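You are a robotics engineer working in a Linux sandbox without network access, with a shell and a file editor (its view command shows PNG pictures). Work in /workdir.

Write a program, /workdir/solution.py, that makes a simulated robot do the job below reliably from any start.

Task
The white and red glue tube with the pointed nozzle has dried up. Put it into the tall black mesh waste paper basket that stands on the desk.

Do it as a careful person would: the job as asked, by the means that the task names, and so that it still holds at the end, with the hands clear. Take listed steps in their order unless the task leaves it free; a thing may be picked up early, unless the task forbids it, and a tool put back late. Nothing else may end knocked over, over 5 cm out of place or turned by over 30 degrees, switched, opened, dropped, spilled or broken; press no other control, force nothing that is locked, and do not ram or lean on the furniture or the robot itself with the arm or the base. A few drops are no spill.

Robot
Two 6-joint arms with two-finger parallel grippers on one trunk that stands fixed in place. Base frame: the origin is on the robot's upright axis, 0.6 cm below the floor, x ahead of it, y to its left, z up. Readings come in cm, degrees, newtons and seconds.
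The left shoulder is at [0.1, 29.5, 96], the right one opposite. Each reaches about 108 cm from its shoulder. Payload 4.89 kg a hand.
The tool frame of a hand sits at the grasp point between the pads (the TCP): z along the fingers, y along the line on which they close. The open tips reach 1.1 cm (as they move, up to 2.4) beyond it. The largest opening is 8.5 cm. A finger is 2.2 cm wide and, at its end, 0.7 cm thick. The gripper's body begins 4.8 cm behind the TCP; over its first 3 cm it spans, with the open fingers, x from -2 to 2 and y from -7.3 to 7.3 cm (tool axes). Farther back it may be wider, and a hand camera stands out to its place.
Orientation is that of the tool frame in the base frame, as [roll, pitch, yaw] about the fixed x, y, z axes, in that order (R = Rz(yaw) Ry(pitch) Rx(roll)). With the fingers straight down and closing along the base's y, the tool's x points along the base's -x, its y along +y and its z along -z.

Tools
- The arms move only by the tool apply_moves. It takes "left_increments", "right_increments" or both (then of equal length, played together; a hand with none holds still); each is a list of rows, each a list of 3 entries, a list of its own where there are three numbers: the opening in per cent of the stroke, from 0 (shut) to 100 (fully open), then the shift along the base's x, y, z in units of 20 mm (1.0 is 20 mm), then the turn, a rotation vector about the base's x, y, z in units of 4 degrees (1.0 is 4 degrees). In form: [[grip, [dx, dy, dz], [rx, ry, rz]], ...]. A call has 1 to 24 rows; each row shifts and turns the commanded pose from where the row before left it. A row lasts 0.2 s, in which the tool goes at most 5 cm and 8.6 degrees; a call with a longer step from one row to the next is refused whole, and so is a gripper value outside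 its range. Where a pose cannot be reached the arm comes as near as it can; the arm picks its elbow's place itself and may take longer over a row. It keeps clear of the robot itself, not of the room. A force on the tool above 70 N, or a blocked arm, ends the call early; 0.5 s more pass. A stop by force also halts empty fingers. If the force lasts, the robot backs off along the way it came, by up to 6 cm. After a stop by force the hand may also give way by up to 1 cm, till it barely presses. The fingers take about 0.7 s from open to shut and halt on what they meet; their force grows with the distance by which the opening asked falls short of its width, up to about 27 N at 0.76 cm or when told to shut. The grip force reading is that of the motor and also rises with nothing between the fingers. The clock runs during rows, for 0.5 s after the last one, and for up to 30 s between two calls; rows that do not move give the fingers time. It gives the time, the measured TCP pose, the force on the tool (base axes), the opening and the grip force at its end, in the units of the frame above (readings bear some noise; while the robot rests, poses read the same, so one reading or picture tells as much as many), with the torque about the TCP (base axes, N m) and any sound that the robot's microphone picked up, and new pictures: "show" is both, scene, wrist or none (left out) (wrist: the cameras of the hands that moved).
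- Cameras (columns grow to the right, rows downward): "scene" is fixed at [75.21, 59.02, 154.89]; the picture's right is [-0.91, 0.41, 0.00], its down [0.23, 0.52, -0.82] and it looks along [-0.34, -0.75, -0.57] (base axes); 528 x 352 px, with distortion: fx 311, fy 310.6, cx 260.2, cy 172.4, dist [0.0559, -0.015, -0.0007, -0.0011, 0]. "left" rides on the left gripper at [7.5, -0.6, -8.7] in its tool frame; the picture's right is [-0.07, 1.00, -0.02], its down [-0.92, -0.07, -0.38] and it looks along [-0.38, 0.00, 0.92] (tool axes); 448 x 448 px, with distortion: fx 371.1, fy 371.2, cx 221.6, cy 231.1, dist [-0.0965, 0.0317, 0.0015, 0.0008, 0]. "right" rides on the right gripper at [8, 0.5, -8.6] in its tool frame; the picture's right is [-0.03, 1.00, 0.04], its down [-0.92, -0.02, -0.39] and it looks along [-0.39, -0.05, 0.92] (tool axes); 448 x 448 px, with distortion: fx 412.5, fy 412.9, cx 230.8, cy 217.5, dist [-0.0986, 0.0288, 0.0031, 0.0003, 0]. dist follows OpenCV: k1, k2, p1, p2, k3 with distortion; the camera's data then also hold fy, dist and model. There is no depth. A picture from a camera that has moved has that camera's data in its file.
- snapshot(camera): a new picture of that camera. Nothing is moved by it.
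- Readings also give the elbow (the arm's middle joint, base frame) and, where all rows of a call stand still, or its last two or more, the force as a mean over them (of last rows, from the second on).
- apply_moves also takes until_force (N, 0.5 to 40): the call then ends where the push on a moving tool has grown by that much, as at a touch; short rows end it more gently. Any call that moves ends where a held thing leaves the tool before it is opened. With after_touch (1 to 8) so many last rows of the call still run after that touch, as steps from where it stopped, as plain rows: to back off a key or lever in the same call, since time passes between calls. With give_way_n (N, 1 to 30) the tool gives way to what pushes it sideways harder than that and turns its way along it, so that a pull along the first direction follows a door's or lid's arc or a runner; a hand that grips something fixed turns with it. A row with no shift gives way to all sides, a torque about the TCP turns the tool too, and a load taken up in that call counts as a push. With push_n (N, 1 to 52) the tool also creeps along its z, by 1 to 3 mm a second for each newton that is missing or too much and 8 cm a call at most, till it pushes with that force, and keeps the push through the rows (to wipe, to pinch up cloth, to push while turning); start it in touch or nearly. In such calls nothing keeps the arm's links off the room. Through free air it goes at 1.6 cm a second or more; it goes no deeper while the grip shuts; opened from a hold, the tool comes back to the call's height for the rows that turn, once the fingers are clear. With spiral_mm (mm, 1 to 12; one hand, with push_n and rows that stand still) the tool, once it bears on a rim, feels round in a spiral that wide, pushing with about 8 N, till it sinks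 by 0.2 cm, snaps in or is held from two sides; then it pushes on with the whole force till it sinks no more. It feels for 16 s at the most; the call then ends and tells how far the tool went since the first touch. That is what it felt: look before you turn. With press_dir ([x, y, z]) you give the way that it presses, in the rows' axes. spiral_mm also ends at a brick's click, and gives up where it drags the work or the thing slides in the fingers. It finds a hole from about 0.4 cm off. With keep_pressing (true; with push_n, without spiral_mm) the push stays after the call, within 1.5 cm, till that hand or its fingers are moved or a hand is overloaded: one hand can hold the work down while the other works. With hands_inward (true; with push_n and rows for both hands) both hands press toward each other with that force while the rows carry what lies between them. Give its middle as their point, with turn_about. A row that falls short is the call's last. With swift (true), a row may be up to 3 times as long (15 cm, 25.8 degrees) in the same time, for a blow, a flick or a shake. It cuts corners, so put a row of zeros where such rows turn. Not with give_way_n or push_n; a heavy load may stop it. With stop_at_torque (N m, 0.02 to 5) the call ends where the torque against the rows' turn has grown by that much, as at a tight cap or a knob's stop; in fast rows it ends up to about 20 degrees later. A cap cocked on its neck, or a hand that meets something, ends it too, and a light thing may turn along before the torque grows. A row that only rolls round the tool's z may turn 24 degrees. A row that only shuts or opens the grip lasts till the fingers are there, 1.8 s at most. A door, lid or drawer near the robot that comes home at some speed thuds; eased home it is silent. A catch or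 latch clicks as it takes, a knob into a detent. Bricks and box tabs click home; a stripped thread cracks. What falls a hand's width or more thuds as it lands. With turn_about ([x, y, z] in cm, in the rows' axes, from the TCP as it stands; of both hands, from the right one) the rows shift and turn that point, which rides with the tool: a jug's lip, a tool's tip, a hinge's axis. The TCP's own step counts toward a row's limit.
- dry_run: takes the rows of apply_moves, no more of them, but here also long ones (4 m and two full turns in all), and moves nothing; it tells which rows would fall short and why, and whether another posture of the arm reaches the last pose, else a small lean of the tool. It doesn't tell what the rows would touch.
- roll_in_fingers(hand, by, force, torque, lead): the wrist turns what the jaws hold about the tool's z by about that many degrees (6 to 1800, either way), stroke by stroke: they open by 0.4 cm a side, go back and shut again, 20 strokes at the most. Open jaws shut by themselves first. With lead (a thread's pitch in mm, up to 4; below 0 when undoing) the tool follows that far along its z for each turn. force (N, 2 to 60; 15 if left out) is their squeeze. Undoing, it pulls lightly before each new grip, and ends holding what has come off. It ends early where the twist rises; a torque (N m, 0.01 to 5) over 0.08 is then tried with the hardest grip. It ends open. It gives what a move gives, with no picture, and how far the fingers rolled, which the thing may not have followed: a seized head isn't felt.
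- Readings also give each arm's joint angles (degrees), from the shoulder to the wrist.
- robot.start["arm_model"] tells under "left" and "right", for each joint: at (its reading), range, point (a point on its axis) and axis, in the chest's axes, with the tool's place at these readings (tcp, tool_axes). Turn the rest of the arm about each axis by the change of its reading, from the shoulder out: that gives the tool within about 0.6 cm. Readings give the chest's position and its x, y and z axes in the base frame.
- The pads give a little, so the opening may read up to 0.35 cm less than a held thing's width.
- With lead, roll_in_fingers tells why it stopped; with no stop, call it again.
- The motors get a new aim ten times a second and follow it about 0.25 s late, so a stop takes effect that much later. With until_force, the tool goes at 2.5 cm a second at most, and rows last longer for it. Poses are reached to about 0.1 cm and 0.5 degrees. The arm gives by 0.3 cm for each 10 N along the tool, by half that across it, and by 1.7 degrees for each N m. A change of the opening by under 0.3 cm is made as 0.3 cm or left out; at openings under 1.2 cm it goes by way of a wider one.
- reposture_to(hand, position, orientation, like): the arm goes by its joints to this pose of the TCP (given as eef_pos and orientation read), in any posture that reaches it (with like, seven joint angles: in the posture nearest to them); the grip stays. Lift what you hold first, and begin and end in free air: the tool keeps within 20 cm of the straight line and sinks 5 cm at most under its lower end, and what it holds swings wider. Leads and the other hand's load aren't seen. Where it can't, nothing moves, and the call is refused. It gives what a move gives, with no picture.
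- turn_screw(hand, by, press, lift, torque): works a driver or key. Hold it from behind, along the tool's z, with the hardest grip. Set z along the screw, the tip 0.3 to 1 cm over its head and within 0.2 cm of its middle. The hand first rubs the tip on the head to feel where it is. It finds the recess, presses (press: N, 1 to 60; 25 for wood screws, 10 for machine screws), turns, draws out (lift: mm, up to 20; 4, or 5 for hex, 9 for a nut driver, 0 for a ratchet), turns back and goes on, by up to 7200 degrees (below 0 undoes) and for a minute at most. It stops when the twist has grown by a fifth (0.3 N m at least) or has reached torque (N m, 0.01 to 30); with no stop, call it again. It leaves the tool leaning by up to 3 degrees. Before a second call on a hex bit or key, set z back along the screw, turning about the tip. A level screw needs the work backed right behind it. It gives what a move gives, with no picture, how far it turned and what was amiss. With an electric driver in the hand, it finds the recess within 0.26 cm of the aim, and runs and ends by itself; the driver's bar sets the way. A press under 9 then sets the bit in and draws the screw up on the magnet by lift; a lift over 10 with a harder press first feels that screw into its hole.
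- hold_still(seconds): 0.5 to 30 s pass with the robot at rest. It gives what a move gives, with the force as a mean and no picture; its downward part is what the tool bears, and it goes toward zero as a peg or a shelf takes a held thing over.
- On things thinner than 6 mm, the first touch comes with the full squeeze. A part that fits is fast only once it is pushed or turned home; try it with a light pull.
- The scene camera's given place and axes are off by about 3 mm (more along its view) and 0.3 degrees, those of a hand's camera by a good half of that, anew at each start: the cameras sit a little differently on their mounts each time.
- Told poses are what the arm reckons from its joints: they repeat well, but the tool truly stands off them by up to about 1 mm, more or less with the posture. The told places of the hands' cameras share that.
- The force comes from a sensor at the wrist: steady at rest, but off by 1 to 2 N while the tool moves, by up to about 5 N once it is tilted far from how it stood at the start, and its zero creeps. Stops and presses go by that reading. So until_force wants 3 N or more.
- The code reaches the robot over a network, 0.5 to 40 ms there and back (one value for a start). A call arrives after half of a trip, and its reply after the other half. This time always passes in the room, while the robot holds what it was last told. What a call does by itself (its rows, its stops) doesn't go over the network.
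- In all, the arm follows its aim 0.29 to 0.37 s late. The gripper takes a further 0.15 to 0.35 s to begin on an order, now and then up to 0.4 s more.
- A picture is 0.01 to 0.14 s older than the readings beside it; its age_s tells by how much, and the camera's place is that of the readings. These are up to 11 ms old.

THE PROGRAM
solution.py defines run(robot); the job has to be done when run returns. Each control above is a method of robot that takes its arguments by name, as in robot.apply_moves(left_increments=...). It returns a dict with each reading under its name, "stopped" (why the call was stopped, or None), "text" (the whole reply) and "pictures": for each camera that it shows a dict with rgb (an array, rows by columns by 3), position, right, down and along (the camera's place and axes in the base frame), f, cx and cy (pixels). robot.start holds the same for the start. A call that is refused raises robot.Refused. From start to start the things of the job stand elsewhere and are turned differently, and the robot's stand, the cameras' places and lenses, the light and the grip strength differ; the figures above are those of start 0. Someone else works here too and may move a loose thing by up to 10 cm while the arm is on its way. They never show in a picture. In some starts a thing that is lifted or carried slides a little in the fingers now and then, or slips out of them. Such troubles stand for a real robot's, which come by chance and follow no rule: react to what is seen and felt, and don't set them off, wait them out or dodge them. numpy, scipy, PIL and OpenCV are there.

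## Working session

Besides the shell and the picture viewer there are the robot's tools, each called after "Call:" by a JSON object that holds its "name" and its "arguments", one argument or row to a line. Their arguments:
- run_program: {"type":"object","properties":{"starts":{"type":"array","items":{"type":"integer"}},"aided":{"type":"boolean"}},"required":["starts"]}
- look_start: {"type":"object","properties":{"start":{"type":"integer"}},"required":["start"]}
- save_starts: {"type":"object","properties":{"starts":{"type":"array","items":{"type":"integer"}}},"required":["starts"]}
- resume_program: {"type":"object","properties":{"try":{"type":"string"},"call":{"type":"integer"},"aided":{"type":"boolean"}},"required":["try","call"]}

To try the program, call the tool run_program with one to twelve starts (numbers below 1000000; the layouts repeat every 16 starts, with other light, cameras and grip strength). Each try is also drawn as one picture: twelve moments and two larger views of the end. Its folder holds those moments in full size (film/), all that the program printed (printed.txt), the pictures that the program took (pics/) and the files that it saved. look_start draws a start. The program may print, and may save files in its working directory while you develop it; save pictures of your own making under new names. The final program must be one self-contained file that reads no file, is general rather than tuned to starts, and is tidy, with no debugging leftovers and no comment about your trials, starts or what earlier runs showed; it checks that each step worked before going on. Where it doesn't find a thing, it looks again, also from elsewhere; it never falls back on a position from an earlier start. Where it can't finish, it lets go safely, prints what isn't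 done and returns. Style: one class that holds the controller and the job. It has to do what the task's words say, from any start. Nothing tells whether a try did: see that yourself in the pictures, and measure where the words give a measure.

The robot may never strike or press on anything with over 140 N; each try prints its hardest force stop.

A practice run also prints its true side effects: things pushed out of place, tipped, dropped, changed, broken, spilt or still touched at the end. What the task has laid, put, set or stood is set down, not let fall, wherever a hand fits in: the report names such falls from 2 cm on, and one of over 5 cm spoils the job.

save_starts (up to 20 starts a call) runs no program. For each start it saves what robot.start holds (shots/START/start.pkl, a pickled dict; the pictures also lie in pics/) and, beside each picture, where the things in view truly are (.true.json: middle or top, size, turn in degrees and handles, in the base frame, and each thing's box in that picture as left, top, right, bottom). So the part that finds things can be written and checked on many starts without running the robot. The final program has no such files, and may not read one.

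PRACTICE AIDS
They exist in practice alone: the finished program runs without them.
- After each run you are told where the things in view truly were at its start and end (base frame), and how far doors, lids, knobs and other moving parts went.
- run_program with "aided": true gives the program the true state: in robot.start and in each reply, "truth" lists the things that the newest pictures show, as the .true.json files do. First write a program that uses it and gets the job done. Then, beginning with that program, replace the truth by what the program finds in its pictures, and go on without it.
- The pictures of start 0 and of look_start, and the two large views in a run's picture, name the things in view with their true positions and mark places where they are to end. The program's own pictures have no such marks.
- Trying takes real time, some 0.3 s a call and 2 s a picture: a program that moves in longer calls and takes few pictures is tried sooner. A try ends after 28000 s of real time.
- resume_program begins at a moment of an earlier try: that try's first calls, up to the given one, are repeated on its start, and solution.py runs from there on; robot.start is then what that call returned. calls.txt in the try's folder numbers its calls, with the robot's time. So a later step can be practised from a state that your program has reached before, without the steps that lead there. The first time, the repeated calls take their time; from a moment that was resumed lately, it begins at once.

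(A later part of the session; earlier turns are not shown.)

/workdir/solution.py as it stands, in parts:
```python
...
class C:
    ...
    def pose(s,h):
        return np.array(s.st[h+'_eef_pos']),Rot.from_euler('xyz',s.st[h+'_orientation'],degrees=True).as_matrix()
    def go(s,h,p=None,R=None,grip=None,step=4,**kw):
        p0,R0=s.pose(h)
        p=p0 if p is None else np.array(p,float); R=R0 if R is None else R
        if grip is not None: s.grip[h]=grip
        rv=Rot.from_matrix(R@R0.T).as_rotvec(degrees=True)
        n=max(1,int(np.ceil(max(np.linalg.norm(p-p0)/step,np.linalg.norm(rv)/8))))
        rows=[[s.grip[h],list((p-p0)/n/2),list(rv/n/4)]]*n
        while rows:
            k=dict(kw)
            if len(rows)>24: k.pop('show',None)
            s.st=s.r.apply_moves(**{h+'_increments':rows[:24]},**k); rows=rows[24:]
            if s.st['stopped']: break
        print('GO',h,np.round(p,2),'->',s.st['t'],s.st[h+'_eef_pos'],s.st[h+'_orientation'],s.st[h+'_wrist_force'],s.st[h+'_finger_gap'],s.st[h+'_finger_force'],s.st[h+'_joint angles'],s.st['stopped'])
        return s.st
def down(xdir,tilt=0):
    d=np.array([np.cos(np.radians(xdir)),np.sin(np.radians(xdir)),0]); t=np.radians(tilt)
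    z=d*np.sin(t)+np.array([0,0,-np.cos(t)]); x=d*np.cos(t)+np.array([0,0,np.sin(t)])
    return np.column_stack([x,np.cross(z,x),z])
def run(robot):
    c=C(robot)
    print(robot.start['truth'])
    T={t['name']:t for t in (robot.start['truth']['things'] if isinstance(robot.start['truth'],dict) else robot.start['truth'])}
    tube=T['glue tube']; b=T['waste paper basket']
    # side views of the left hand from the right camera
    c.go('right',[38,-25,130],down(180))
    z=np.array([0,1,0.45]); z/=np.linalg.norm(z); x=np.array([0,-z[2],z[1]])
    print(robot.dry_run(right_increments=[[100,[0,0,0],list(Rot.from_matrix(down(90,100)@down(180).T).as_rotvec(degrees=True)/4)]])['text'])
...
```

View /workdir/dev/a.png

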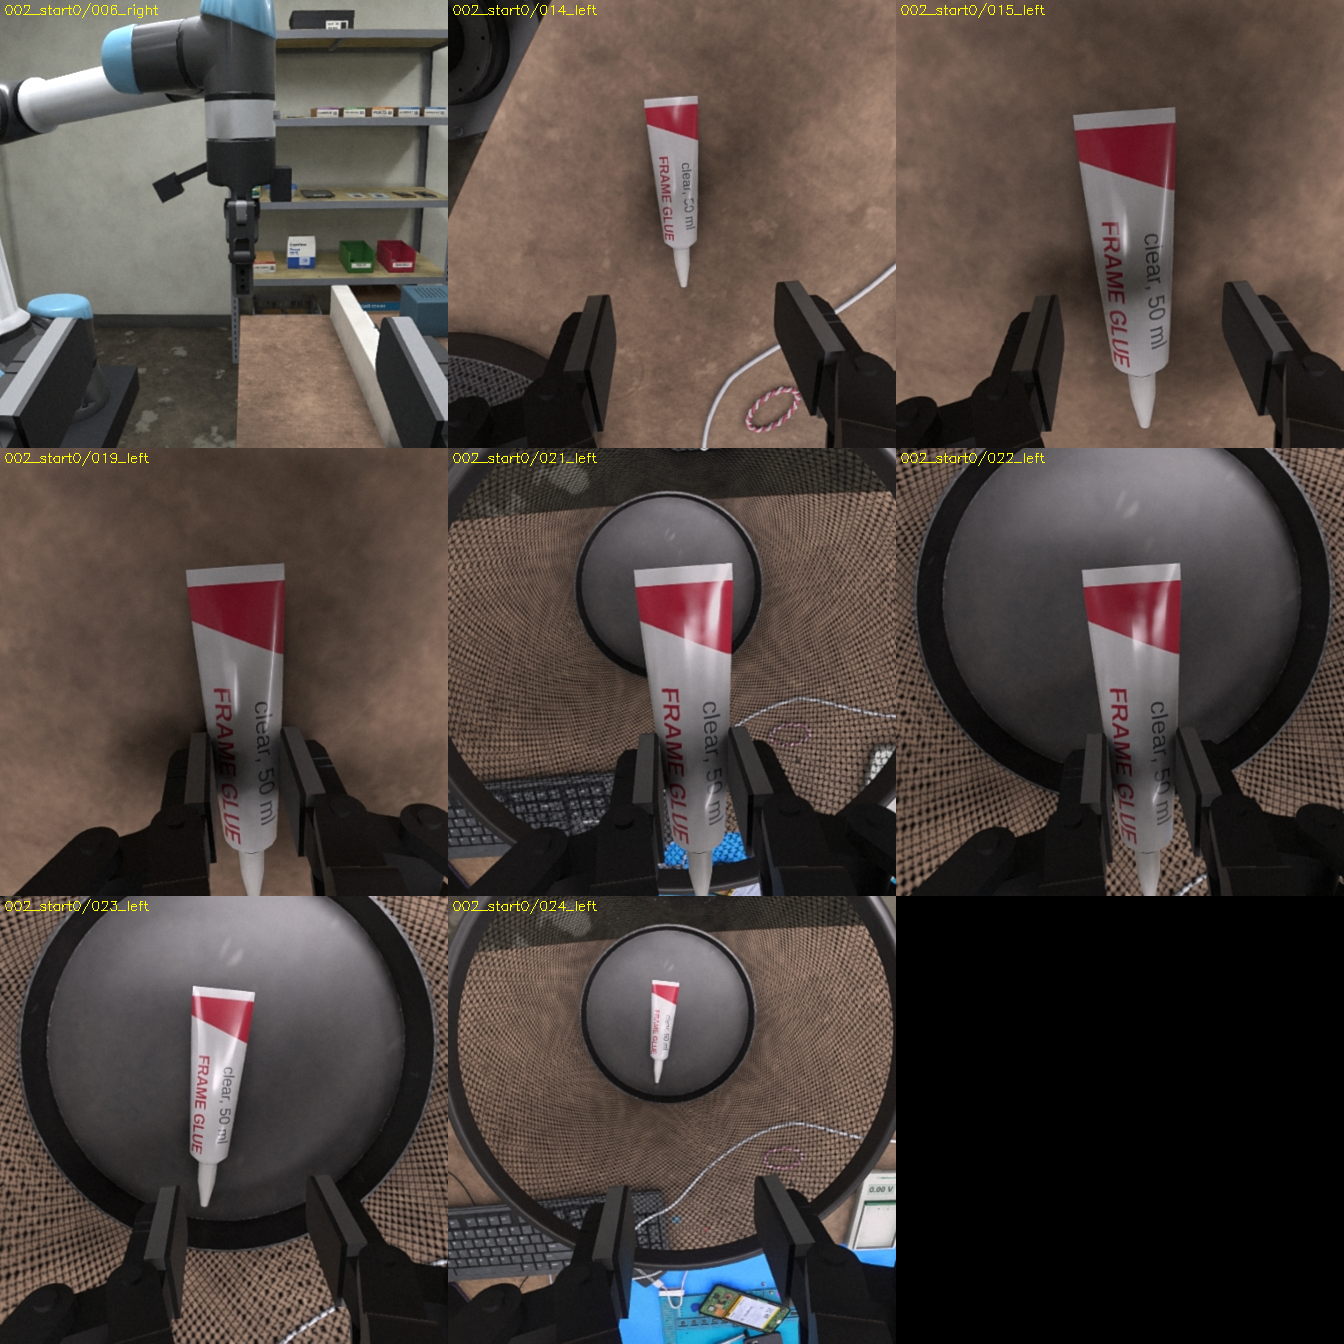

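```bash
cd /workdir; cat > dev/cam.py <<'E'
import numpy as np,cv2,json
def load(path):
    d=json.load(open(path+'.json')); 
    for k in ('position','right','down','along','dist'): d[k]=np.array(d[k],float)
    d['rgb']=cv2.imread(path+'.png')[...,::-1].copy(); return d
def project(c,P):
    q=(np.asarray(P,float)-c['position'])@np.array([c['right'],c['down'],c['along']]).T
    x,y=q[...,0]/q[...,2],q[...,1]/q[...,2]; k1,k2,p1,p2,k3=c['dist']; r2=x*x+y*y; g=1+r2*(k1+r2*(k2+r2*k3))
    return np.stack([c['f']*(x*g+2*p1*x*y+p2*(r2+2*x*x))+c['cx'],c['fy']*(y*g+p1*(r2+2*y*y)+2*p2*x*y)+c['cy']],-1)
E
cat > dev/side.py <<'E'
from cam import *
c=load('runs/002_start0/pics/006_right')
S=24
xs=np.arange(-18*S,10*S)/S; zs=np.arange(34*S,-5*S,-1)/S
X,Z=np.meshgrid(xs,zs); uv=project(c,np.stack([X+42,X*0+15.04,Z+118],-1)).astype('f')
im=cv2.remap(c['rgb'],uv[...,0],uv[...,1],cv2.INTER_CUBIC)[...,::-1].copy()
im=(255*(im/255.)**.6).astype('u1')
for x in range(-18,10,2):
    cv2.line(im,((x+18)*S,0),((x+18)*S,2000),(0,200,255),1); cv2.putText(im,str(-x),((x+18)*S+2,12),0,.4,(0,0,255))
for z in range(-4,34,2):
    cv2.line(im,(0,(34-z)*S),(2000,(34-z)*S),(0,200,255),1); cv2.putText(im,str(z),(2,(34-z)*S-2),0,.4,(0,0,255))
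cv2.imwrite('dev/a.png',im)
E
python3 dev/side.py
```

```text
(no output)
```

View /workdir/dev/a.png

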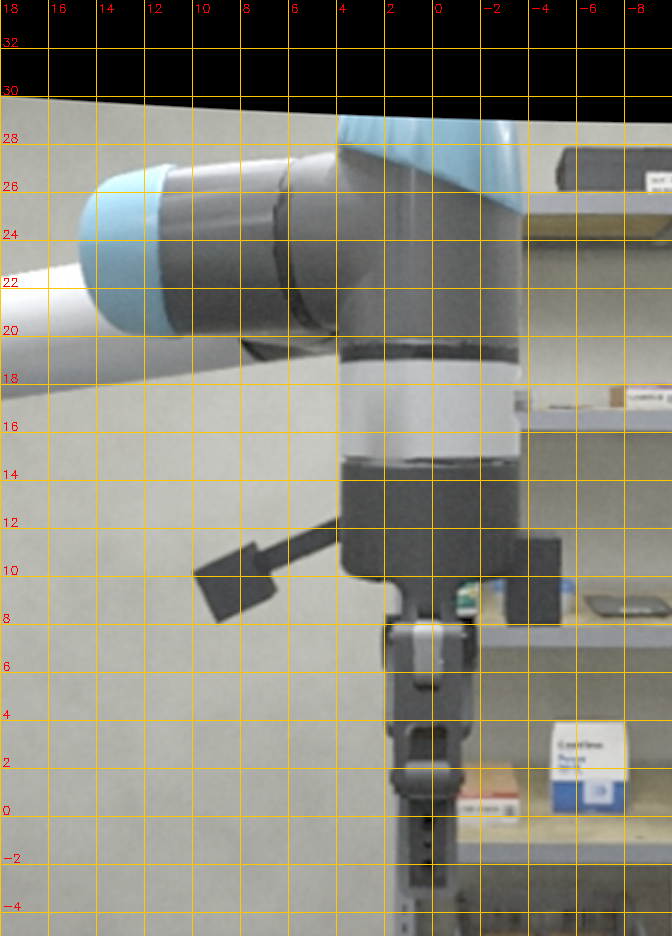

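```bash
cd /workdir; python3 - <<'E'
s=open('solution.py').read()
s=s[:s.index('def run(robot)')].replace("print('GO',h","log('GO',h").replace("s.st['stopped'])\n        return","s.st['stopped'],s.st.get('heard'),[(t['name'][:4],t['centre'],t['yaw'],t['tilt']) for t in s.st.get('truth') or []])\n        for t in s.st.get('truth') or []: s.T[t['name']]=t\n        return")
s+='''
def log(*a):
    with open('log.txt','a') as f: print(*a,file=f)
def run(robot):
    c=C(robot)
    T=c.T={t['name']:t for t in robot.start['truth']}
    G,B='glue tube','waste paper basket'
    b=T[B]; desk,rim=b['foot_top_z']
    d=np.array([np.cos(np.radians(245)),np.sin(np.radians(245)),0])
    c.go('right',np.array(b['centre'][:2]+[rim+27])+30*d,down(245,-18),show='wrist')
    def tube():
        t=T[G]; a=t['yaw']+90
        return np.array(t['centre'])+1.5*np.array([np.cos(np.radians(a)),np.sin(np.radians(a)),0]),(a-90)%180+90
    for attempt in range(3):
        p,a=tube()
        c.go('left',[p[0],p[1],rim+6],down(a),grip=60,show='wrist')
        for h in (16,6,6):
            p,a=tube()
            c.go('left',[p[0],p[1],desk+h],down(a),show='both' if h==16 else 'wrist')
            if h==6 and np.linalg.norm(tube()[0]-p)<.3: break
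        c.go('left',[p[0],p[1],desk+1],step=.4,until_force=4)
        c.go('left',c.pose('left')[0]+[0,0,.5],show='wrist')
        c.go('left',grip=0)
        c.go('left',[p[0],p[1],rim+8],show='both')
        if c.st['left_finger_gap']<1 or c.st['stopped']: print('lost',c.st['stopped']); continue
        c.go('left',T[B]['centre'][:2]+[rim+12],down(150),show='both')
        if c.st['left_finger_gap']<1 or c.st['stopped']: print('lost',c.st['stopped']); continue
        break
    else: return
    robot.snapshot(camera='right')
    q=np.array(T[B]['centre'][:2])+[1.9,-1.1]
    c.go('left',[*q,rim+4],show='wrist')
    q=np.array(T[B]['centre'][:2])+[1.9,-1.1]
    c.go('left',[*q,rim-19],step=2,show='wrist')
    c.go('left',grip=50,show='wrist')
    c.go('left',[*q,rim+12],show='both')
    print(list(c.st))
'''
open('solution.py','w').write(s)
E
```

```text
(no output)
```

Call:
{"name": "run_program", "arguments": {
  "starts": [3,5,10,13,14,15],
  "aided": true
}}

```text
start 3: the program crashed; ended at 4 s after 2 calls; force stops 0; side effects: none; picture: runs/003_start3/film.png
truly, at the start (base frame, cm): glue tube middle [58.1, 16.3, 77.2], turned 145.0 degrees; waste paper basket middle [51.8, -19.7, 91.5], turned -27.0 degrees
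truly, at the end (base frame, cm): glue tube middle [58.1, 16.3, 77.2], turned 145.0 degrees; waste paper basket middle [51.8, -19.7, 91.5], turned -27.0 degrees; pink braided ring middle [73.3, 4.8, 76.7]; red test button middle [80.9, 24.3, 78.3], slid to -0.0 (shut 0.0, open 0.2)
truly, parts that move: red test button slides from 0 (shut) to 2 (open) mm: -0 at the start, -0 to -0 on the way, -0 at the end
Traceback (most recent call last):
  File "solution.py", line 42, in run
    c.go('left',[p[0],p[1],rim+6],down(a),grip=60,show='wrist')
    ~~~~^^^^^^^^^^^^^^^^^^^^^^^^^^^^^^^^^^^^^^^^^^^^^^^^^^^^^^^
  File "solution.py", line 20, in go
    log('GO',h,np.round(p,2),'->',s.st['t'],s.st[h+'_eef_pos'],s.st[h+'_orientation'],s.st[h+'_wrist_force'],s.st[h+'_finger_gap'],s.st[h+'_finger_force'],s.st[h+'_joint angles'],s.st['stopped'],s.st.get('heard'),[(t['name'][:4],t['centre'],t['yaw'],t['tilt']) for t in s.st.get('truth') or []])
                                                                                                                                                                                                                                                 ~^^^^^^^
KeyError: 'yaw'

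start 5: the program crashed; ended at 7 s after 3 calls; force stops 0; side effects: none; picture: runs/003_start5/film.png
truly, at the start (base frame, cm): glue tube middle [39.6, 13.3, 77.6], turned 19.0 degrees; waste paper basket middle [52.1, -16.5, 90.9], turned -77.0 degrees
truly, at the end (base frame, cm): glue tube middle [39.6, 13.3, 77.6], turned 19.0 degrees; waste paper basket middle [52.1, -16.5, 90.9], turned -77.0 degrees; pink braided ring middle [67.5, 2.9, 77.2]; boom lamp plug middle [69.4, 39.0, 82.4], turned 91.0 degrees; battery tester middle [78.1, 19.8, 78.1], turned 87.0 degrees
Traceback (most recent call last):
  File "solution.py", line 45, in run
    c.go('left',[p[0],p[1],desk+h],down(a),show='both' if h==16 else 'wrist')
    ~~~~^^^^^^^^^^^^^^^^^^^^^^^^^^^^^^^^^^^^^^^^^^^^^^^^^^^^^^^^^^^^^^^^^^^^^
  File "solution.py", line 20, in go
    log('GO',h,np.round(p,2),'->',s.st['t'],s.st[h+'_eef_pos'],s.st[h+'_orientation'],s.st[h+'_wrist_force'],s.st[h+'_finger_gap'],s.st[h+'_finger_force'],s.st[h+'_joint angles'],s.st['stopped'],s.st.get('heard'),[(t['name'][:4],t['centre'],t['yaw'],t['tilt']) for t in s.st.get('truth') or []])
                                                                                                                                                                                                                                                 ~^^^^^^^
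KeyError: 'yaw'

start 10: the program crashed; ended at 7 s after 3 calls; force stops 0; side effects: none; picture: runs/003_start10/film.png
truly, at the start (base frame, cm): glue tube middle [42.6, 11.7, 76.6], turned 2.0 degrees; waste paper basket middle [54.2, -14.7, 90.1], turned -99.0 degrees
truly, at the end (base frame, cm): glue tube middle [42.6, 11.7, 76.6], turned 2.0 degrees; waste paper basket middle [54.2, -14.7, 90.1], turned -99.0 degrees; pink braided ring middle [72.4, 12.1, 76.1]; battery tester middle [81.3, 30.0, 77.0], turned 92.0 degrees
Traceback (most recent call last):
  File "solution.py", line 45, in run
    c.go('left',[p[0],p[1],desk+h],down(a),show='both' if h==16 else 'wrist')
    ~~~~^^^^^^^^^^^^^^^^^^^^^^^^^^^^^^^^^^^^^^^^^^^^^^^^^^^^^^^^^^^^^^^^^^^^^
  File "solution.py", line 20, in go
    log('GO',h,np.round(p,2),'->',s.st['t'],s.st[h+'_eef_pos'],s.st[h+'_orientation'],s.st[h+'_wrist_force'],s.st[h+'_finger_gap'],s.st[h+'_finger_force'],s.st[h+'_joint angles'],s.st['stopped'],s.st.get('heard'),[(t['name'][:4],t['centre'],t['yaw'],t['tilt']) for t in s.st.get('truth') or []])
                                                                                                                                                                                                                                                 ~^^^^^^^
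KeyError: 'yaw'

start 13: the program crashed; ended at 5 s after 2 calls; force stops 0; side effects: none; picture: runs/003_start13/film.png
truly, at the start (base frame, cm): glue tube middle [41.5, 26.7, 76.1], turned 177.0 degrees; waste paper basket middle [49.2, -12.8, 89.2], turned -94.0 degrees
truly, at the end (base frame, cm): glue tube middle [41.5, 26.7, 76.1], turned 177.0 degrees; waste paper basket middle [49.2, -12.8, 89.2], turned -94.0 degrees; boom lamp plug middle [66.2, 44.1, 80.9], turned 94.0 degrees; red test button middle [71.2, 28.2, 77.3], slid to -0.0 (shut 0.0, open 0.2); pink braided ring middle [66.1, 7.9, 75.7]
truly, parts that move: red test button slides from 0 (shut) to 2 (open) mm: -0 at the start, -0 to -0 on the way, -0 at the end
Traceback (most recent call last):
  File "solution.py", line 42, in run
    c.go('left',[p[0],p[1],rim+6],down(a),grip=60,show='wrist')
    ~~~~^^^^^^^^^^^^^^^^^^^^^^^^^^^^^^^^^^^^^^^^^^^^^^^^^^^^^^^
  File "solution.py", line 20, in go
    log('GO',h,np.round(p,2),'->',s.st['t'],s.st[h+'_eef_pos'],s.st[h+'_orientation'],s.st[h+'_wrist_force'],s.st[h+'_finger_gap'],s.st[h+'_finger_force'],s.st[h+'_joint angles'],s.st['stopped'],s.st.get('heard'),[(t['name'][:4],t['centre'],t['yaw'],t['tilt']) for t in s.st.get('truth') or []])
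                                                                                                                                                                                                                                                 ~^^^^^^^
KeyError: 'yaw'

start 14: the program crashed; ended at 6 s after 3 calls; force stops 0; side effects: none; picture: runs/003_start14/film.png
truly, at the start (base frame, cm): glue tube middle [41.9, 25.6, 76.8], turned 95.0 degrees; waste paper basket middle [51.4, -23.9, 90.6], turned -177.0 degrees
truly, at the end (base frame, cm): glue tube middle [41.9, 25.6, 76.8], turned 95.0 degrees; waste paper basket middle [51.4, -23.9, 90.6], turned -177.0 degrees; boom lamp plug middle [69.1, 34.1, 81.5], turned 87.0 degrees; red test button middle [72.1, 17.7, 77.9], slid to -0.0 (shut 0.0, open 0.2); white charger middle [69.9, 43.6, 81.5], turned 87.0 degrees; pink braided ring middle [64.7, -1.8, 76.3]; battery tester middle [76.4, 14.4, 77.3], turned 83.0 degrees; heat plate plug middle [70.0, 53.1, 81.5], turned 87.0 degrees; boom lamp cord middle [78.2, 36.6, 76.9]
truly, parts that move: red test button slides from 0 (shut) to 2 (open) mm: -0 at the start, -0 to -0 on the way, -0 at the end
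Traceback (most recent call last):
  File "solution.py", line 45, in run
    c.go('left',[p[0],p[1],desk+h],down(a),show='both' if h==16 else 'wrist')
    ~~~~^^^^^^^^^^^^^^^^^^^^^^^^^^^^^^^^^^^^^^^^^^^^^^^^^^^^^^^^^^^^^^^^^^^^^
  File "solution.py", line 20, in go
    log('GO',h,np.round(p,2),'->',s.st['t'],s.st[h+'_eef_pos'],s.st[h+'_orientation'],s.st[h+'_wrist_force'],s.st[h+'_finger_gap'],s.st[h+'_finger_force'],s.st[h+'_joint angles'],s.st['stopped'],s.st.get('heard'),[(t['name'][:4],t['centre'],t['yaw'],t['tilt']) for t in s.st.get('truth') or []])
                                                                                                                                                                                                                                                 ~^^^^^^^
KeyError: 'yaw'

start 15: the program crashed; ended at 4 s after 2 calls; force stops 0; side effects: none; picture: runs/003_start15/film.png
truly, at the start (base frame, cm): glue tube middle [49.7, 0.2, 76.1], turned -95.0 degrees; waste paper basket middle [54.1, -24.8, 90.5], turned 176.0 degrees
truly, at the end (base frame, cm): glue tube middle [49.7, 0.2, 76.1], turned -95.0 degrees; waste paper basket middle [54.1, -24.8, 90.5], turned 176.0 degrees; pink braided ring middle [68.9, -2.8, 75.7]
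Traceback (most recent call last):
  File "solution.py", line 42, in run
    c.go('left',[p[0],p[1],rim+6],down(a),grip=60,show='wrist')
    ~~~~^^^^^^^^^^^^^^^^^^^^^^^^^^^^^^^^^^^^^^^^^^^^^^^^^^^^^^^
  File "solution.py", line 20, in go
    log('GO',h,np.round(p,2),'->',s.st['t'],s.st[h+'_eef_pos'],s.st[h+'_orientation'],s.st[h+'_wrist_force'],s.st[h+'_finger_gap'],s.st[h+'_finger_force'],s.st[h+'_joint angles'],s.st['stopped'],s.st.get('heard'),[(t['name'][:4],t['centre'],t['yaw'],t['tilt']) for t in s.st.get('truth') or []])
                                                                                                                                                                                                                                                 ~^^^^^^^
KeyError: 'yaw'
```

Call:
{"name": "save_starts", "arguments": {
  "starts": [16,17,18,19,20,21,22,23,24,25,26,27,28,29,30,31,32,33,34,35]
}}

```text
shots/16: start.pkl, pics/000_scene.true.json, pics/000_right.true.json, pics/000_left.true.json
shots/17: start.pkl, pics/000_scene.true.json, pics/000_right.true.json, pics/000_left.true.json
shots/18: start.pkl, pics/000_scene.true.json, pics/000_right.true.json, pics/000_left.true.json
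shots/19: start.pkl, pics/000_scene.true.json, pics/000_right.true.json, pics/000_left.true.json
shots/20: start.pkl, pics/000_scene.true.json, pics/000_right.true.json, pics/000_left.true.json
shots/21: start.pkl, pics/000_scene.true.json, pics/000_right.true.json, pics/000_left.true.json
shots/22: start.pkl, pics/000_scene.true.json, pics/000_right.true.json, pics/000_left.true.json
shots/23: start.pkl, pics/000_scene.true.json, pics/000_right.true.json, pics/000_left.true.json
shots/24: start.pkl, pics/000_scene.true.json, pics/000_right.true.json, pics/000_left.true.json
shots/25: start.pkl, pics/000_scene.true.json, pics/000_right.true.json, pics/000_left.true.json
shots/26: start.pkl, pics/000_scene.true.json, pics/000_right.true.json, pics/000_left.true.json
shots/27: start.pkl, pics/000_scene.true.json, pics/000_right.true.json, pics/000_left.true.json
shots/28: start.pkl, pics/000_scene.true.json, pics/000_right.true.json, pics/000_left.true.json
shots/29: start.pkl, pics/000_scene.true.json, pics/000_right.true.json, pics/000_left.true.json
shots/30: start.pkl, pics/000_scene.true.json, pics/000_right.true.json, pics/000_left.true.json
shots/31: start.pkl, pics/000_scene.true.json, pics/000_right.true.json, pics/000_left.true.json
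shots/32: start.pkl, pics/000_scene.true.json, pics/000_right.true.json, pics/000_left.true.json
shots/33: start.pkl, pics/000_scene.true.json, pics/000_right.true.json, pics/000_left.true.json
shots/34: start.pkl, pics/000_scene.true.json, pics/000_right.true.json, pics/000_left.true.json
shots/35: start.pkl, pics/000_scene.true.json, pics/000_right.true.json, pics/000_left.true.json
```

```bash
cd /workdir; sed -i "s/t\['tilt'\]) for t in s.st.get('truth') or \[\]\])/t['tilt']) for t in s.st.get('truth') or [] if t['name'] in ('glue tube','waste paper basket')])/" solution.py; grep -c "if t\['name'\] in" solution.py; rm -rf runs/003_*; python3 - <<'E'
import json
for s in (0,16,32,1,17,33,2,18,34):
    print(s,[(t['centre'],t['size'],t['yaw']) for t in json.load(open(f'shots/{s}/pics/000_left.true.json'))['things'] if t['name'][:4] in('glue','wast')])
E
```

```text
1
0 [([52.8, 14.1, 77.3], [3.3, 12.8, 2.2], -143.0), ([49.9, -14.2, 92.0], [25.9, 25.9, 30.8], -31.0)]
16 [([52.7, 14.1, 77.3], [3.3, 12.8, 2.2], -143.0), ([49.9, -14.2, 92.0], [25.9, 25.9, 30.8], -31.0)]
32 [([52.7, 14.2, 77.3], [3.3, 12.8, 2.2], -143.0), ([49.9, -14.2, 92.0], [25.9, 25.9, 30.8], -31.0)]
1 [([50.5, 18.2, 76.3], [3.1, 11.7, 2.0], 122.0), ([51.3, -9.5, 89.8], [24.6, 24.6, 28.3], 178.0)]
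17 [([50.4, 18.2, 76.3], [3.1, 11.7, 2.0], 122.0), ([51.3, -9.5, 89.8], [24.6, 24.6, 28.3], 178.0)]
33 [([50.3, 18.2, 76.3], [3.1, 11.7, 2.0], 122.0), ([51.3, -9.5, 89.8], [24.6, 24.6, 28.3], 178.0)]
2 [([45.2, 16.5, 75.9], [3.0, 11.7, 2.0], 9.0), ([47.0, -10.1, 89.4], [24.7, 24.7, 28.5], 109.0)]
18 [([45.2, 16.5, 75.9], [3.0, 11.7, 2.0], 9.0), ([47.0, -10.1, 89.4], [24.7, 24.7, 28.5], 109.0)]
34 [([45.2, 16.5, 75.9], [3.0, 11.7, 2.0], 9.0), ([47.0, -10.1, 89.4], [24.7, 24.7, 28.5], 109.0)]
```

Call:
{"name": "run_program", "arguments": {
  "starts": [3,5,10,13,14,15],
  "aided": true
}}

```text
start 3: the program ran to its end; ended at 27 s after 14 calls; force stops 0; side effects: none; picture: runs/005_start3/film.png
truly, at the start (base frame, cm): glue tube middle [58.1, 16.3, 77.2], turned 145.0 degrees; waste paper basket middle [51.8, -19.7, 91.5], turned -27.0 degrees
truly, at the end (base frame, cm): glue tube middle [55.1, -20.7, 77.6], turned 57.0 degrees; waste paper basket middle [51.9, -19.7, 91.5], turned -26.0 degrees
truly, parts that move: red test button slides from 0 (shut) to 2 (open) mm: -0 at the start, -0 to -0 on the way, -0 at the end; pad minus key slides from 0 (shut) to 2 (open) mm: -0 at the start, -0 to -0 on the way, -0 at the end; pad star key slides from 0 (shut) to 2 (open) mm: -0 at the start, -0 to -0 on the way, -0 at the end; pad plus key slides from 0 (shut) to 2 (open) mm: -0 at the start, -0 to -0 on the way, -0 at the end; pad 9 key slides from 0 (shut) to 2 (open) mm: -0 at the start, -0 to -0 on the way, -0 at the end; pad slash key slides from 0 (shut) to 2 (open) mm: -0 at the start, -0 to -0 on the way, -0 at the end; pad 6 key slides from 0 (shut) to 2 (open) mm: -0 at the start, -0 to -0 on the way, -0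 at the end; pad 8 key slides from 0 (shut) to 2 (open) mm: -0 at the start, -0 to -0 on the way, -0 at the end
['stopped', 'text', 't', 'left_eef_pos', 'left_orientation', 'left_wrist_force', 'left_ft_torque', 'left_finger_gap', 'left_finger_force', 'left_joint angles', 'left_elbow', 'right_eef_pos', 'right_orientation', 'right_wrist_force', 'right_ft_torque', 'right_finger_gap', 'right_finger_force', 'right_joint angles', 'right_elbow', "left joints allow a turn about the tool's z of", 'the left forearm leant on something, up to 26 N', 'chest position', 'chest axes', 'truth', 'pictures']

start 5: the program ran to its end; ended at 26 s after 14 calls; force stops 0; side effects: none; picture: runs/005_start5/film.png
truly, at the start (base frame, cm): glue tube middle [39.6, 13.3, 77.6], turned 19.0 degrees; waste paper basket middle [52.1, -16.5, 90.9], turned -77.0 degrees
truly, at the end (base frame, cm): glue tube middle [55.7, -18.1, 78.0], turned 59.0 degrees; waste paper basket middle [52.2, -16.5, 90.9], turned -77.0 degrees; Pause key middle [73.8, -25.5, 79.1], slid to -0.0 (shut 0.0, open 0.2); pad minus key middle [75.6, -17.5, 79.1], slid to -0.0 (shut 0.0, open 0.2); pad star key middle [75.7, -19.4, 79.1], slid to -0.0 (shut 0.0, open 0.2); pad slash key middle [75.8, -21.3, 79.1], slid to -0.0 (shut 0.0, open 0.2); Scr key middle [73.9, -27.4, 79.1], slid to -0.0 (shut 0.0, open 0.2); Num key middle [75.9, -23.2, 79.1], slid to -0.0 (shut 0.0, open 0.2); Prt key middle [74.0, -29.3, 79.1], slid to -0.0 (shut 0.0, open 0.2); PgUp key middle [76.0, -25.4, 79.1], slid to -0.0 (shut 0.0, open 0.2); pad 9 key middle [77.6, -19.3, 79.1], slid to -0.0 (shut 0.0, open 0.2); pad 8 key middle [77.7, -21.2, 79.1], slid to -0.0 (shut 0.0, open 0.2); Home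 key middle [76.1, -27.3, 79.1], slid to -0.0 (shut 0.0, open 0.2); pad 7 key middle [77.8, -23.1, 79.1], slid to -0.0 (shut 0.0, open 0.2); pad plus key middle [78.5, -17.4, 79.1], slid to -0.0 (shut 0.0, open 0.2); F12 key middle [74.1, -31.8, 79.1], slid to -0.0 (shut 0.0, open 0.2)
truly, parts that move: Pause key slides from 0 (shut) to 2 (open) mm: -0 at the start, -0 to -0 on the way, -0 at the end; pad minus key slides from 0 (shut) to 2 (open) mm: -0 at the start, -0 to -0 on the way, -0 at the end; pad star key slides from 0 (shut) to 2 (open) mm: -0 at the start, -0 to -0 on the way, -0 at the end; pad slash key slides from 0 (shut) to 2 (open) mm: -0 at the start, -0 to -0 on the way, -0 at the end; Scr key slides from 0 (shut) to 2 (open) mm: -0 at the start, -0 to -0 on the way, -0 at the end; Num key slides from 0 (shut) to 2 (open) mm: -0 at the start, -0 to -0 on the way, -0 at the end; Prt key slides from 0 (shut) to 2 (open) mm: -0 at the start, -0 to -0 on the way, -0 at the end; PgUp key slides from 0 (shut) to 2 (open) mm: -0 at the start, -0 to -0 on the way, -0 at the end
['stopped', 'text', 't', 'left_eef_pos', 'left_orientation', 'left_wrist_force', 'left_ft_torque', 'left_finger_gap', 'left_finger_force', 'left_joint angles', 'left_elbow', 'right_eef_pos', 'right_orientation', 'right_wrist_force', 'right_ft_torque', 'right_finger_gap', 'right_finger_force', 'right_joint angles', 'right_elbow', "left joints allow a turn about the tool's z of", 'the left forearm leant on something, up to 30 N', 'chest position', 'chest axes', 'truth', 'pictures']

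start 10: the program ran to its end; ended at 27 s after 14 calls; force stops 0; side effects: none; picture: runs/005_start10/film.png
truly, at the start (base frame, cm): glue tube middle [42.6, 11.7, 76.6], turned 2.0 degrees; waste paper basket middle [54.2, -14.7, 90.1], turned -99.0 degrees
truly, at the end (base frame, cm): glue tube middle [57.1, -16.0, 77.0], turned 69.0 degrees; waste paper basket middle [54.2, -14.7, 90.1], turned -99.0 degrees
truly, parts that move: pad minus key slides from 0 (shut) to 2 (open) mm: -0 at the start, -0 to -0 on the way, -0 at the end; Pause key slides from 0 (shut) to 2 (open) mm: -0 at the start, -0 to -0 on the way, -0 at the end; Scr key slides from 0 (shut) to 2 (open) mm: -0 at the start, -0 to -0 on the way, -0 at the end; Prt key slides from 0 (shut) to 2 (open) mm: -0 at the start, -0 to -0 on the way, -0 at the end; F12 key slides from 0 (shut) to 2 (open) mm: -0 at the start, -0 to -0 on the way, -0 at the end; pad slash key slides from 0 (shut) to 2 (open) mm: -0 at the start, -0 to -0 on the way, -0 at the end; Num key slides from 0 (shut) to 2 (open) mm: -0 at the start, -0 to -0 on the way, -0 at the end; pad star key slides from 0 (shut) to 2 (open) mm: -0 at the start, -0 to -0 on the way, -0 at the end
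['stopped', 'text', 't', 'left_eef_pos', 'left_orientation', 'left_wrist_force', 'left_ft_torque', 'left_finger_gap', 'left_finger_force', 'left_joint angles', 'left_elbow', 'right_eef_pos', 'right_orientation', 'right_wrist_force', 'right_ft_torque', 'right_finger_gap', 'right_finger_force', 'right_joint angles', 'right_elbow', "left joints allow a turn about the tool's z of", 'the left forearm leant on something, up to 31 N', 'chest position', 'chest axes', 'hardest press of base, trunk or arm so far', 'truth', 'pictures']

start 13: the program ran to its end; ended at 29 s after 14 calls; force stops 0; side effects: none; picture: runs/005_start13/film.png
truly, at the start (base frame, cm): glue tube middle [41.5, 26.7, 76.1], turned 177.0 degrees; waste paper basket middle [49.2, -12.8, 89.2], turned -94.0 degrees
truly, at the end (base frame, cm): glue tube middle [52.3, -14.6, 76.5], turned 57.0 degrees; waste paper basket middle [49.2, -12.9, 89.2], turned -94.0 degrees; Pause key middle [73.9, -20.1, 77.7], slid to -0.0 (shut 0.0, open 0.2); pad minus key middle [75.3, -12.0, 77.7], slid to -0.0 (shut 0.0, open 0.2); pad star key middle [75.5, -13.9, 77.7], slid to -0.0 (shut 0.0, open 0.2); Scr key middle [74.1, -22.0, 77.7], slid to -0.0 (shut 0.0, open 0.2); pad slash key middle [75.7, -15.8, 77.7], slid to -0.0 (shut 0.0, open 0.2); Num key middle [75.9, -17.7, 77.7], slid to -0.0 (shut 0.0, open 0.2); Prt key middle [74.3, -23.9, 77.7], slid to -0.0 (shut 0.0, open 0.2)
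truly, parts that move: red test button slides from 0 (shut) to 2 (open) mm: -0 at the start, -0 to -0 on the way, -0 at the end; Pause key slides from 0 (shut) to 2 (open) mm: -0 at the start, -0 to -0 on the way, -0 at the end; pad minus key slides from 0 (shut) to 2 (open) mm: -0 at the start, -0 to -0 on the way, -0 at the end; Scr key slides from 0 (shut) to 2 (open) mm: -0 at the start, -0 to -0 on the way, -0 at the end; pad star key slides from 0 (shut) to 2 (open) mm: -0 at the start, -0 to -0 on the way, -0 at the end; pad slash key slides from 0 (shut) to 2 (open) mm: -0 at the start, -0 to -0 on the way, -0 at the end; Num key slides from 0 (shut) to 2 (open) mm: -0 at the start, -0 to -0 on the way, -0 at the end; Prt key slides from 0 (shut) to 2 (open) mm: -0 at the start, -0 to -0 on the way, -0 at the end
['stopped', 'text', 't', 'left_eef_pos', 'left_orientation', 'left_wrist_force', 'left_ft_torque', 'left_finger_gap', 'left_finger_force', 'left_joint angles', 'left_elbow', 'right_eef_pos', 'right_orientation', 'right_wrist_force', 'right_ft_torque', 'right_finger_gap', 'right_finger_force', 'right_joint angles', 'right_elbow', "left joints allow a turn about the tool's z of", 'the left forearm leant on something, up to 29 N', 'chest position', 'chest axes', 'hardest press of base, trunk or arm so far', 'truth', 'pictures']

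start 14: the program ran to its end; ended at 27 s after 14 calls; force stops 0; side effects: none; picture: runs/005_start14/film.png
truly, at the start (base frame, cm): glue tube middle [41.9, 25.6, 76.8], turned 95.0 degrees; waste paper basket middle [51.4, -23.9, 90.6], turned -177.0 degrees
truly, at the end (base frame, cm): glue tube middle [56.0, -23.0, 77.2], turned -128.0 degrees; waste paper basket middle [51.4, -23.9, 90.6], turned -177.0 degrees; Pause key middle [69.1, -30.5, 78.3], slid to -0.0 (shut 0.0, open 0.2); Scr key middle [69.1, -32.4, 78.3], slid to -0.0 (shut 0.0, open 0.2); pad star key middle [71.4, -24.6, 78.3], slid to -0.0 (shut 0.0, open 0.2); pad slash key middle [71.4, -26.5, 78.3], slid to -0.0 (shut 0.0, open 0.2); pad minus key middle [71.4, -22.7, 78.3], slid to -0.0 (shut 0.0, open 0.2); Prt key middle [69.0, -34.3, 78.3], slid to -0.0 (shut 0.0, open 0.2); Num key middle [71.3, -28.4, 78.3], slid to -0.0 (shut 0.0, open 0.2); PgUp key middle [71.3, -30.6, 78.3], slid to -0.0 (shut 0.0, open 0.2); Home key middle [71.2, -32.5, 78.3], slid to -0.0 (shut 0.0, open 0.2); F12 key middle [69.0, -36.8, 78.3], slid to -0.0 (shut 0.0, open 0.2); pad 9 key middle [73.3, -24.6, 78.3], slid to -0.0 (shut 0.0, open 0.2); pad 8 key middle [73.3, -26.5, 78.3], slid to -0.0 (shut 0.0, open 0.2); pad 7 key middle [73.2, -28.4, 78.3], slid to -0.0 (shut 0.0, open 0.2); Ins key middle [71.2, -34.4, 78.3], slid to -0.0 (shut 0.0, open 0.2)
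truly, parts that move: red test button slides from 0 (shut) to 2 (open) mm: -0 at the start, -0 to -0 on the way, -0 at the end; Pause key slides from 0 (shut) to 2 (open) mm: -0 at the start, -0 to -0 on the way, -0 at the end; Scr key slides from 0 (shut) to 2 (open) mm: -0 at the start, -0 to -0 on the way, -0 at the end; pad minus key slides from 0 (shut) to 2 (open) mm: -0 at the start, -0 to -0 on the way, -0 at the end; pad star key slides from 0 (shut) to 2 (open) mm: -0 at the start, -0 to -0 on the way, -0 at the end; pad slash key slides from 0 (shut) to 2 (open) mm: -0 at the start, -0 to -0 on the way, -0 at the end; Num key slides from 0 (shut) to 2 (open) mm: -0 at the start, -0 to -0 on the way, -0 at the end; Prt key slides from 0 (shut) to 2 (open) mm: -0 at the start, -0 to -0 on the way, -0 at the end
['stopped', 'text', 't', 'left_eef_pos', 'left_orientation', 'left_wrist_force', 'left_ft_torque', 'left_finger_gap', 'left_finger_force', 'left_joint angles', 'left_elbow', 'left hand out of reach, approached as far as the arm can', 'right_eef_pos', 'right_orientation', 'right_wrist_force', 'right_ft_torque', 'right_finger_gap', 'right_finger_force', 'right_joint angles', 'right_elbow', "left joints allow a turn about the tool's z of", 'the left forearm leant on something, up to 30 N', 'chest position', 'chest axes', 'hardest press of base, trunk or arm so far', 'truth', 'pictures']

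start 15: the program ran to its end; ended at 26 s after 14 calls; force stops 0; side effects: none; picture: runs/005_start15/film.png
truly, at the start (base frame, cm): glue tube middle [49.7, 0.2, 76.1], turned -95.0 degrees; waste paper basket middle [54.1, -24.8, 90.5], turned 176.0 degrees
truly, at the end (base frame, cm): glue tube middle [53.7, -27.2, 76.5], turned -119.0 degrees; waste paper basket middle [54.2, -24.9, 90.5], turned 177.0 degrees; Pause key middle [72.3, -31.7, 77.6], slid to -0.0 (shut 0.0, open 0.2); Scr key middle [72.1, -33.6, 77.6], slid to -0.0 (shut 0.0, open 0.2); Prt key middle [72.0, -35.5, 77.6], slid to -0.0 (shut 0.0, open 0.2); pad slash key middle [74.7, -27.7, 77.6], slid to -0.0 (shut 0.0, open 0.2); pad star key middle [74.8, -25.8, 77.6], slid to -0.0 (shut 0.0, open 0.2); Num key middle [74.6, -29.6, 77.6], slid to -0.0 (shut 0.0, open 0.2); pad minus key middle [74.9, -23.9, 77.6], slid to -0.0 (shut 0.0, open 0.2); PgUp key middle [74.4, -31.8, 77.6], slid to -0.0 (shut 0.0, open 0.2); Home key middle [74.3, -33.7, 77.6], slid to -0.0 (shut 0.0, open 0.2); F12 key middle [71.9, -37.9, 77.6], slid to -0.0 (shut 0.0, open 0.2); Ins key middle [74.2, -35.6, 77.6], slid to -0.0 (shut 0.0, open 0.2); pad 8 key middle [76.6, -27.8, 77.6], slid to -0.0 (shut 0.0, open 0.2); pad 9 key middle [76.7, -25.9, 77.6], slid to -0.0 (shut 0.0, open 0.2); pad 7 key middle [76.5, -29.7, 77.6], slid to -0.0 (shut 0.0, open 0.2)
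truly, parts that move: pad minus key slides from 0 (shut) to 2 (open) mm: -0 at the start, -0 to -0 on the way, -0 at the end; pad star key slides from 0 (shut) to 2 (open) mm: -0 at the start, -0 to -0 on the way, -0 at the end; pad plus key slides from 0 (shut) to 2 (open) mm: -0 at the start, -0 to -0 on the way, -0 at the end; pad slash key slides from 0 (shut) to 2 (open) mm: -0 at the start, -0 to -0 on the way, -0 at the end; pad 9 key slides from 0 (shut) to 2 (open) mm: -0 at the start, -0 to -0 on the way, -0 at the end; pad 8 key slides from 0 (shut) to 2 (open) mm: -0 at the start, -0 to -0 on the way, -0 at the end; Num key slides from 0 (shut) to 2 (open) mm: -0 at the start, -0 to -0 on the way, -0 at the end; pad 6 key slides from 0 (shut) to 2 (open) mm: -0 at the start, -0 to -0 on the way, -0 at the end
['stopped', 'text', 't', 'left_eef_pos', 'left_orientation', 'left_wrist_force', 'left_ft_torque', 'left_finger_gap', 'left_finger_force', 'left_joint angles', 'left_elbow', 'left hand out of reach, approached as far as the arm can', 'right_eef_pos', 'right_orientation', 'right_wrist_force', 'right_ft_torque', 'right_finger_gap', 'right_finger_force', 'right_joint angles', 'right_elbow', "left joints allow a turn about the tool's z of", 'the left forearm leant on something, up to 8 N', 'chest position', 'chest axes', 'truth', 'pictures']
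```

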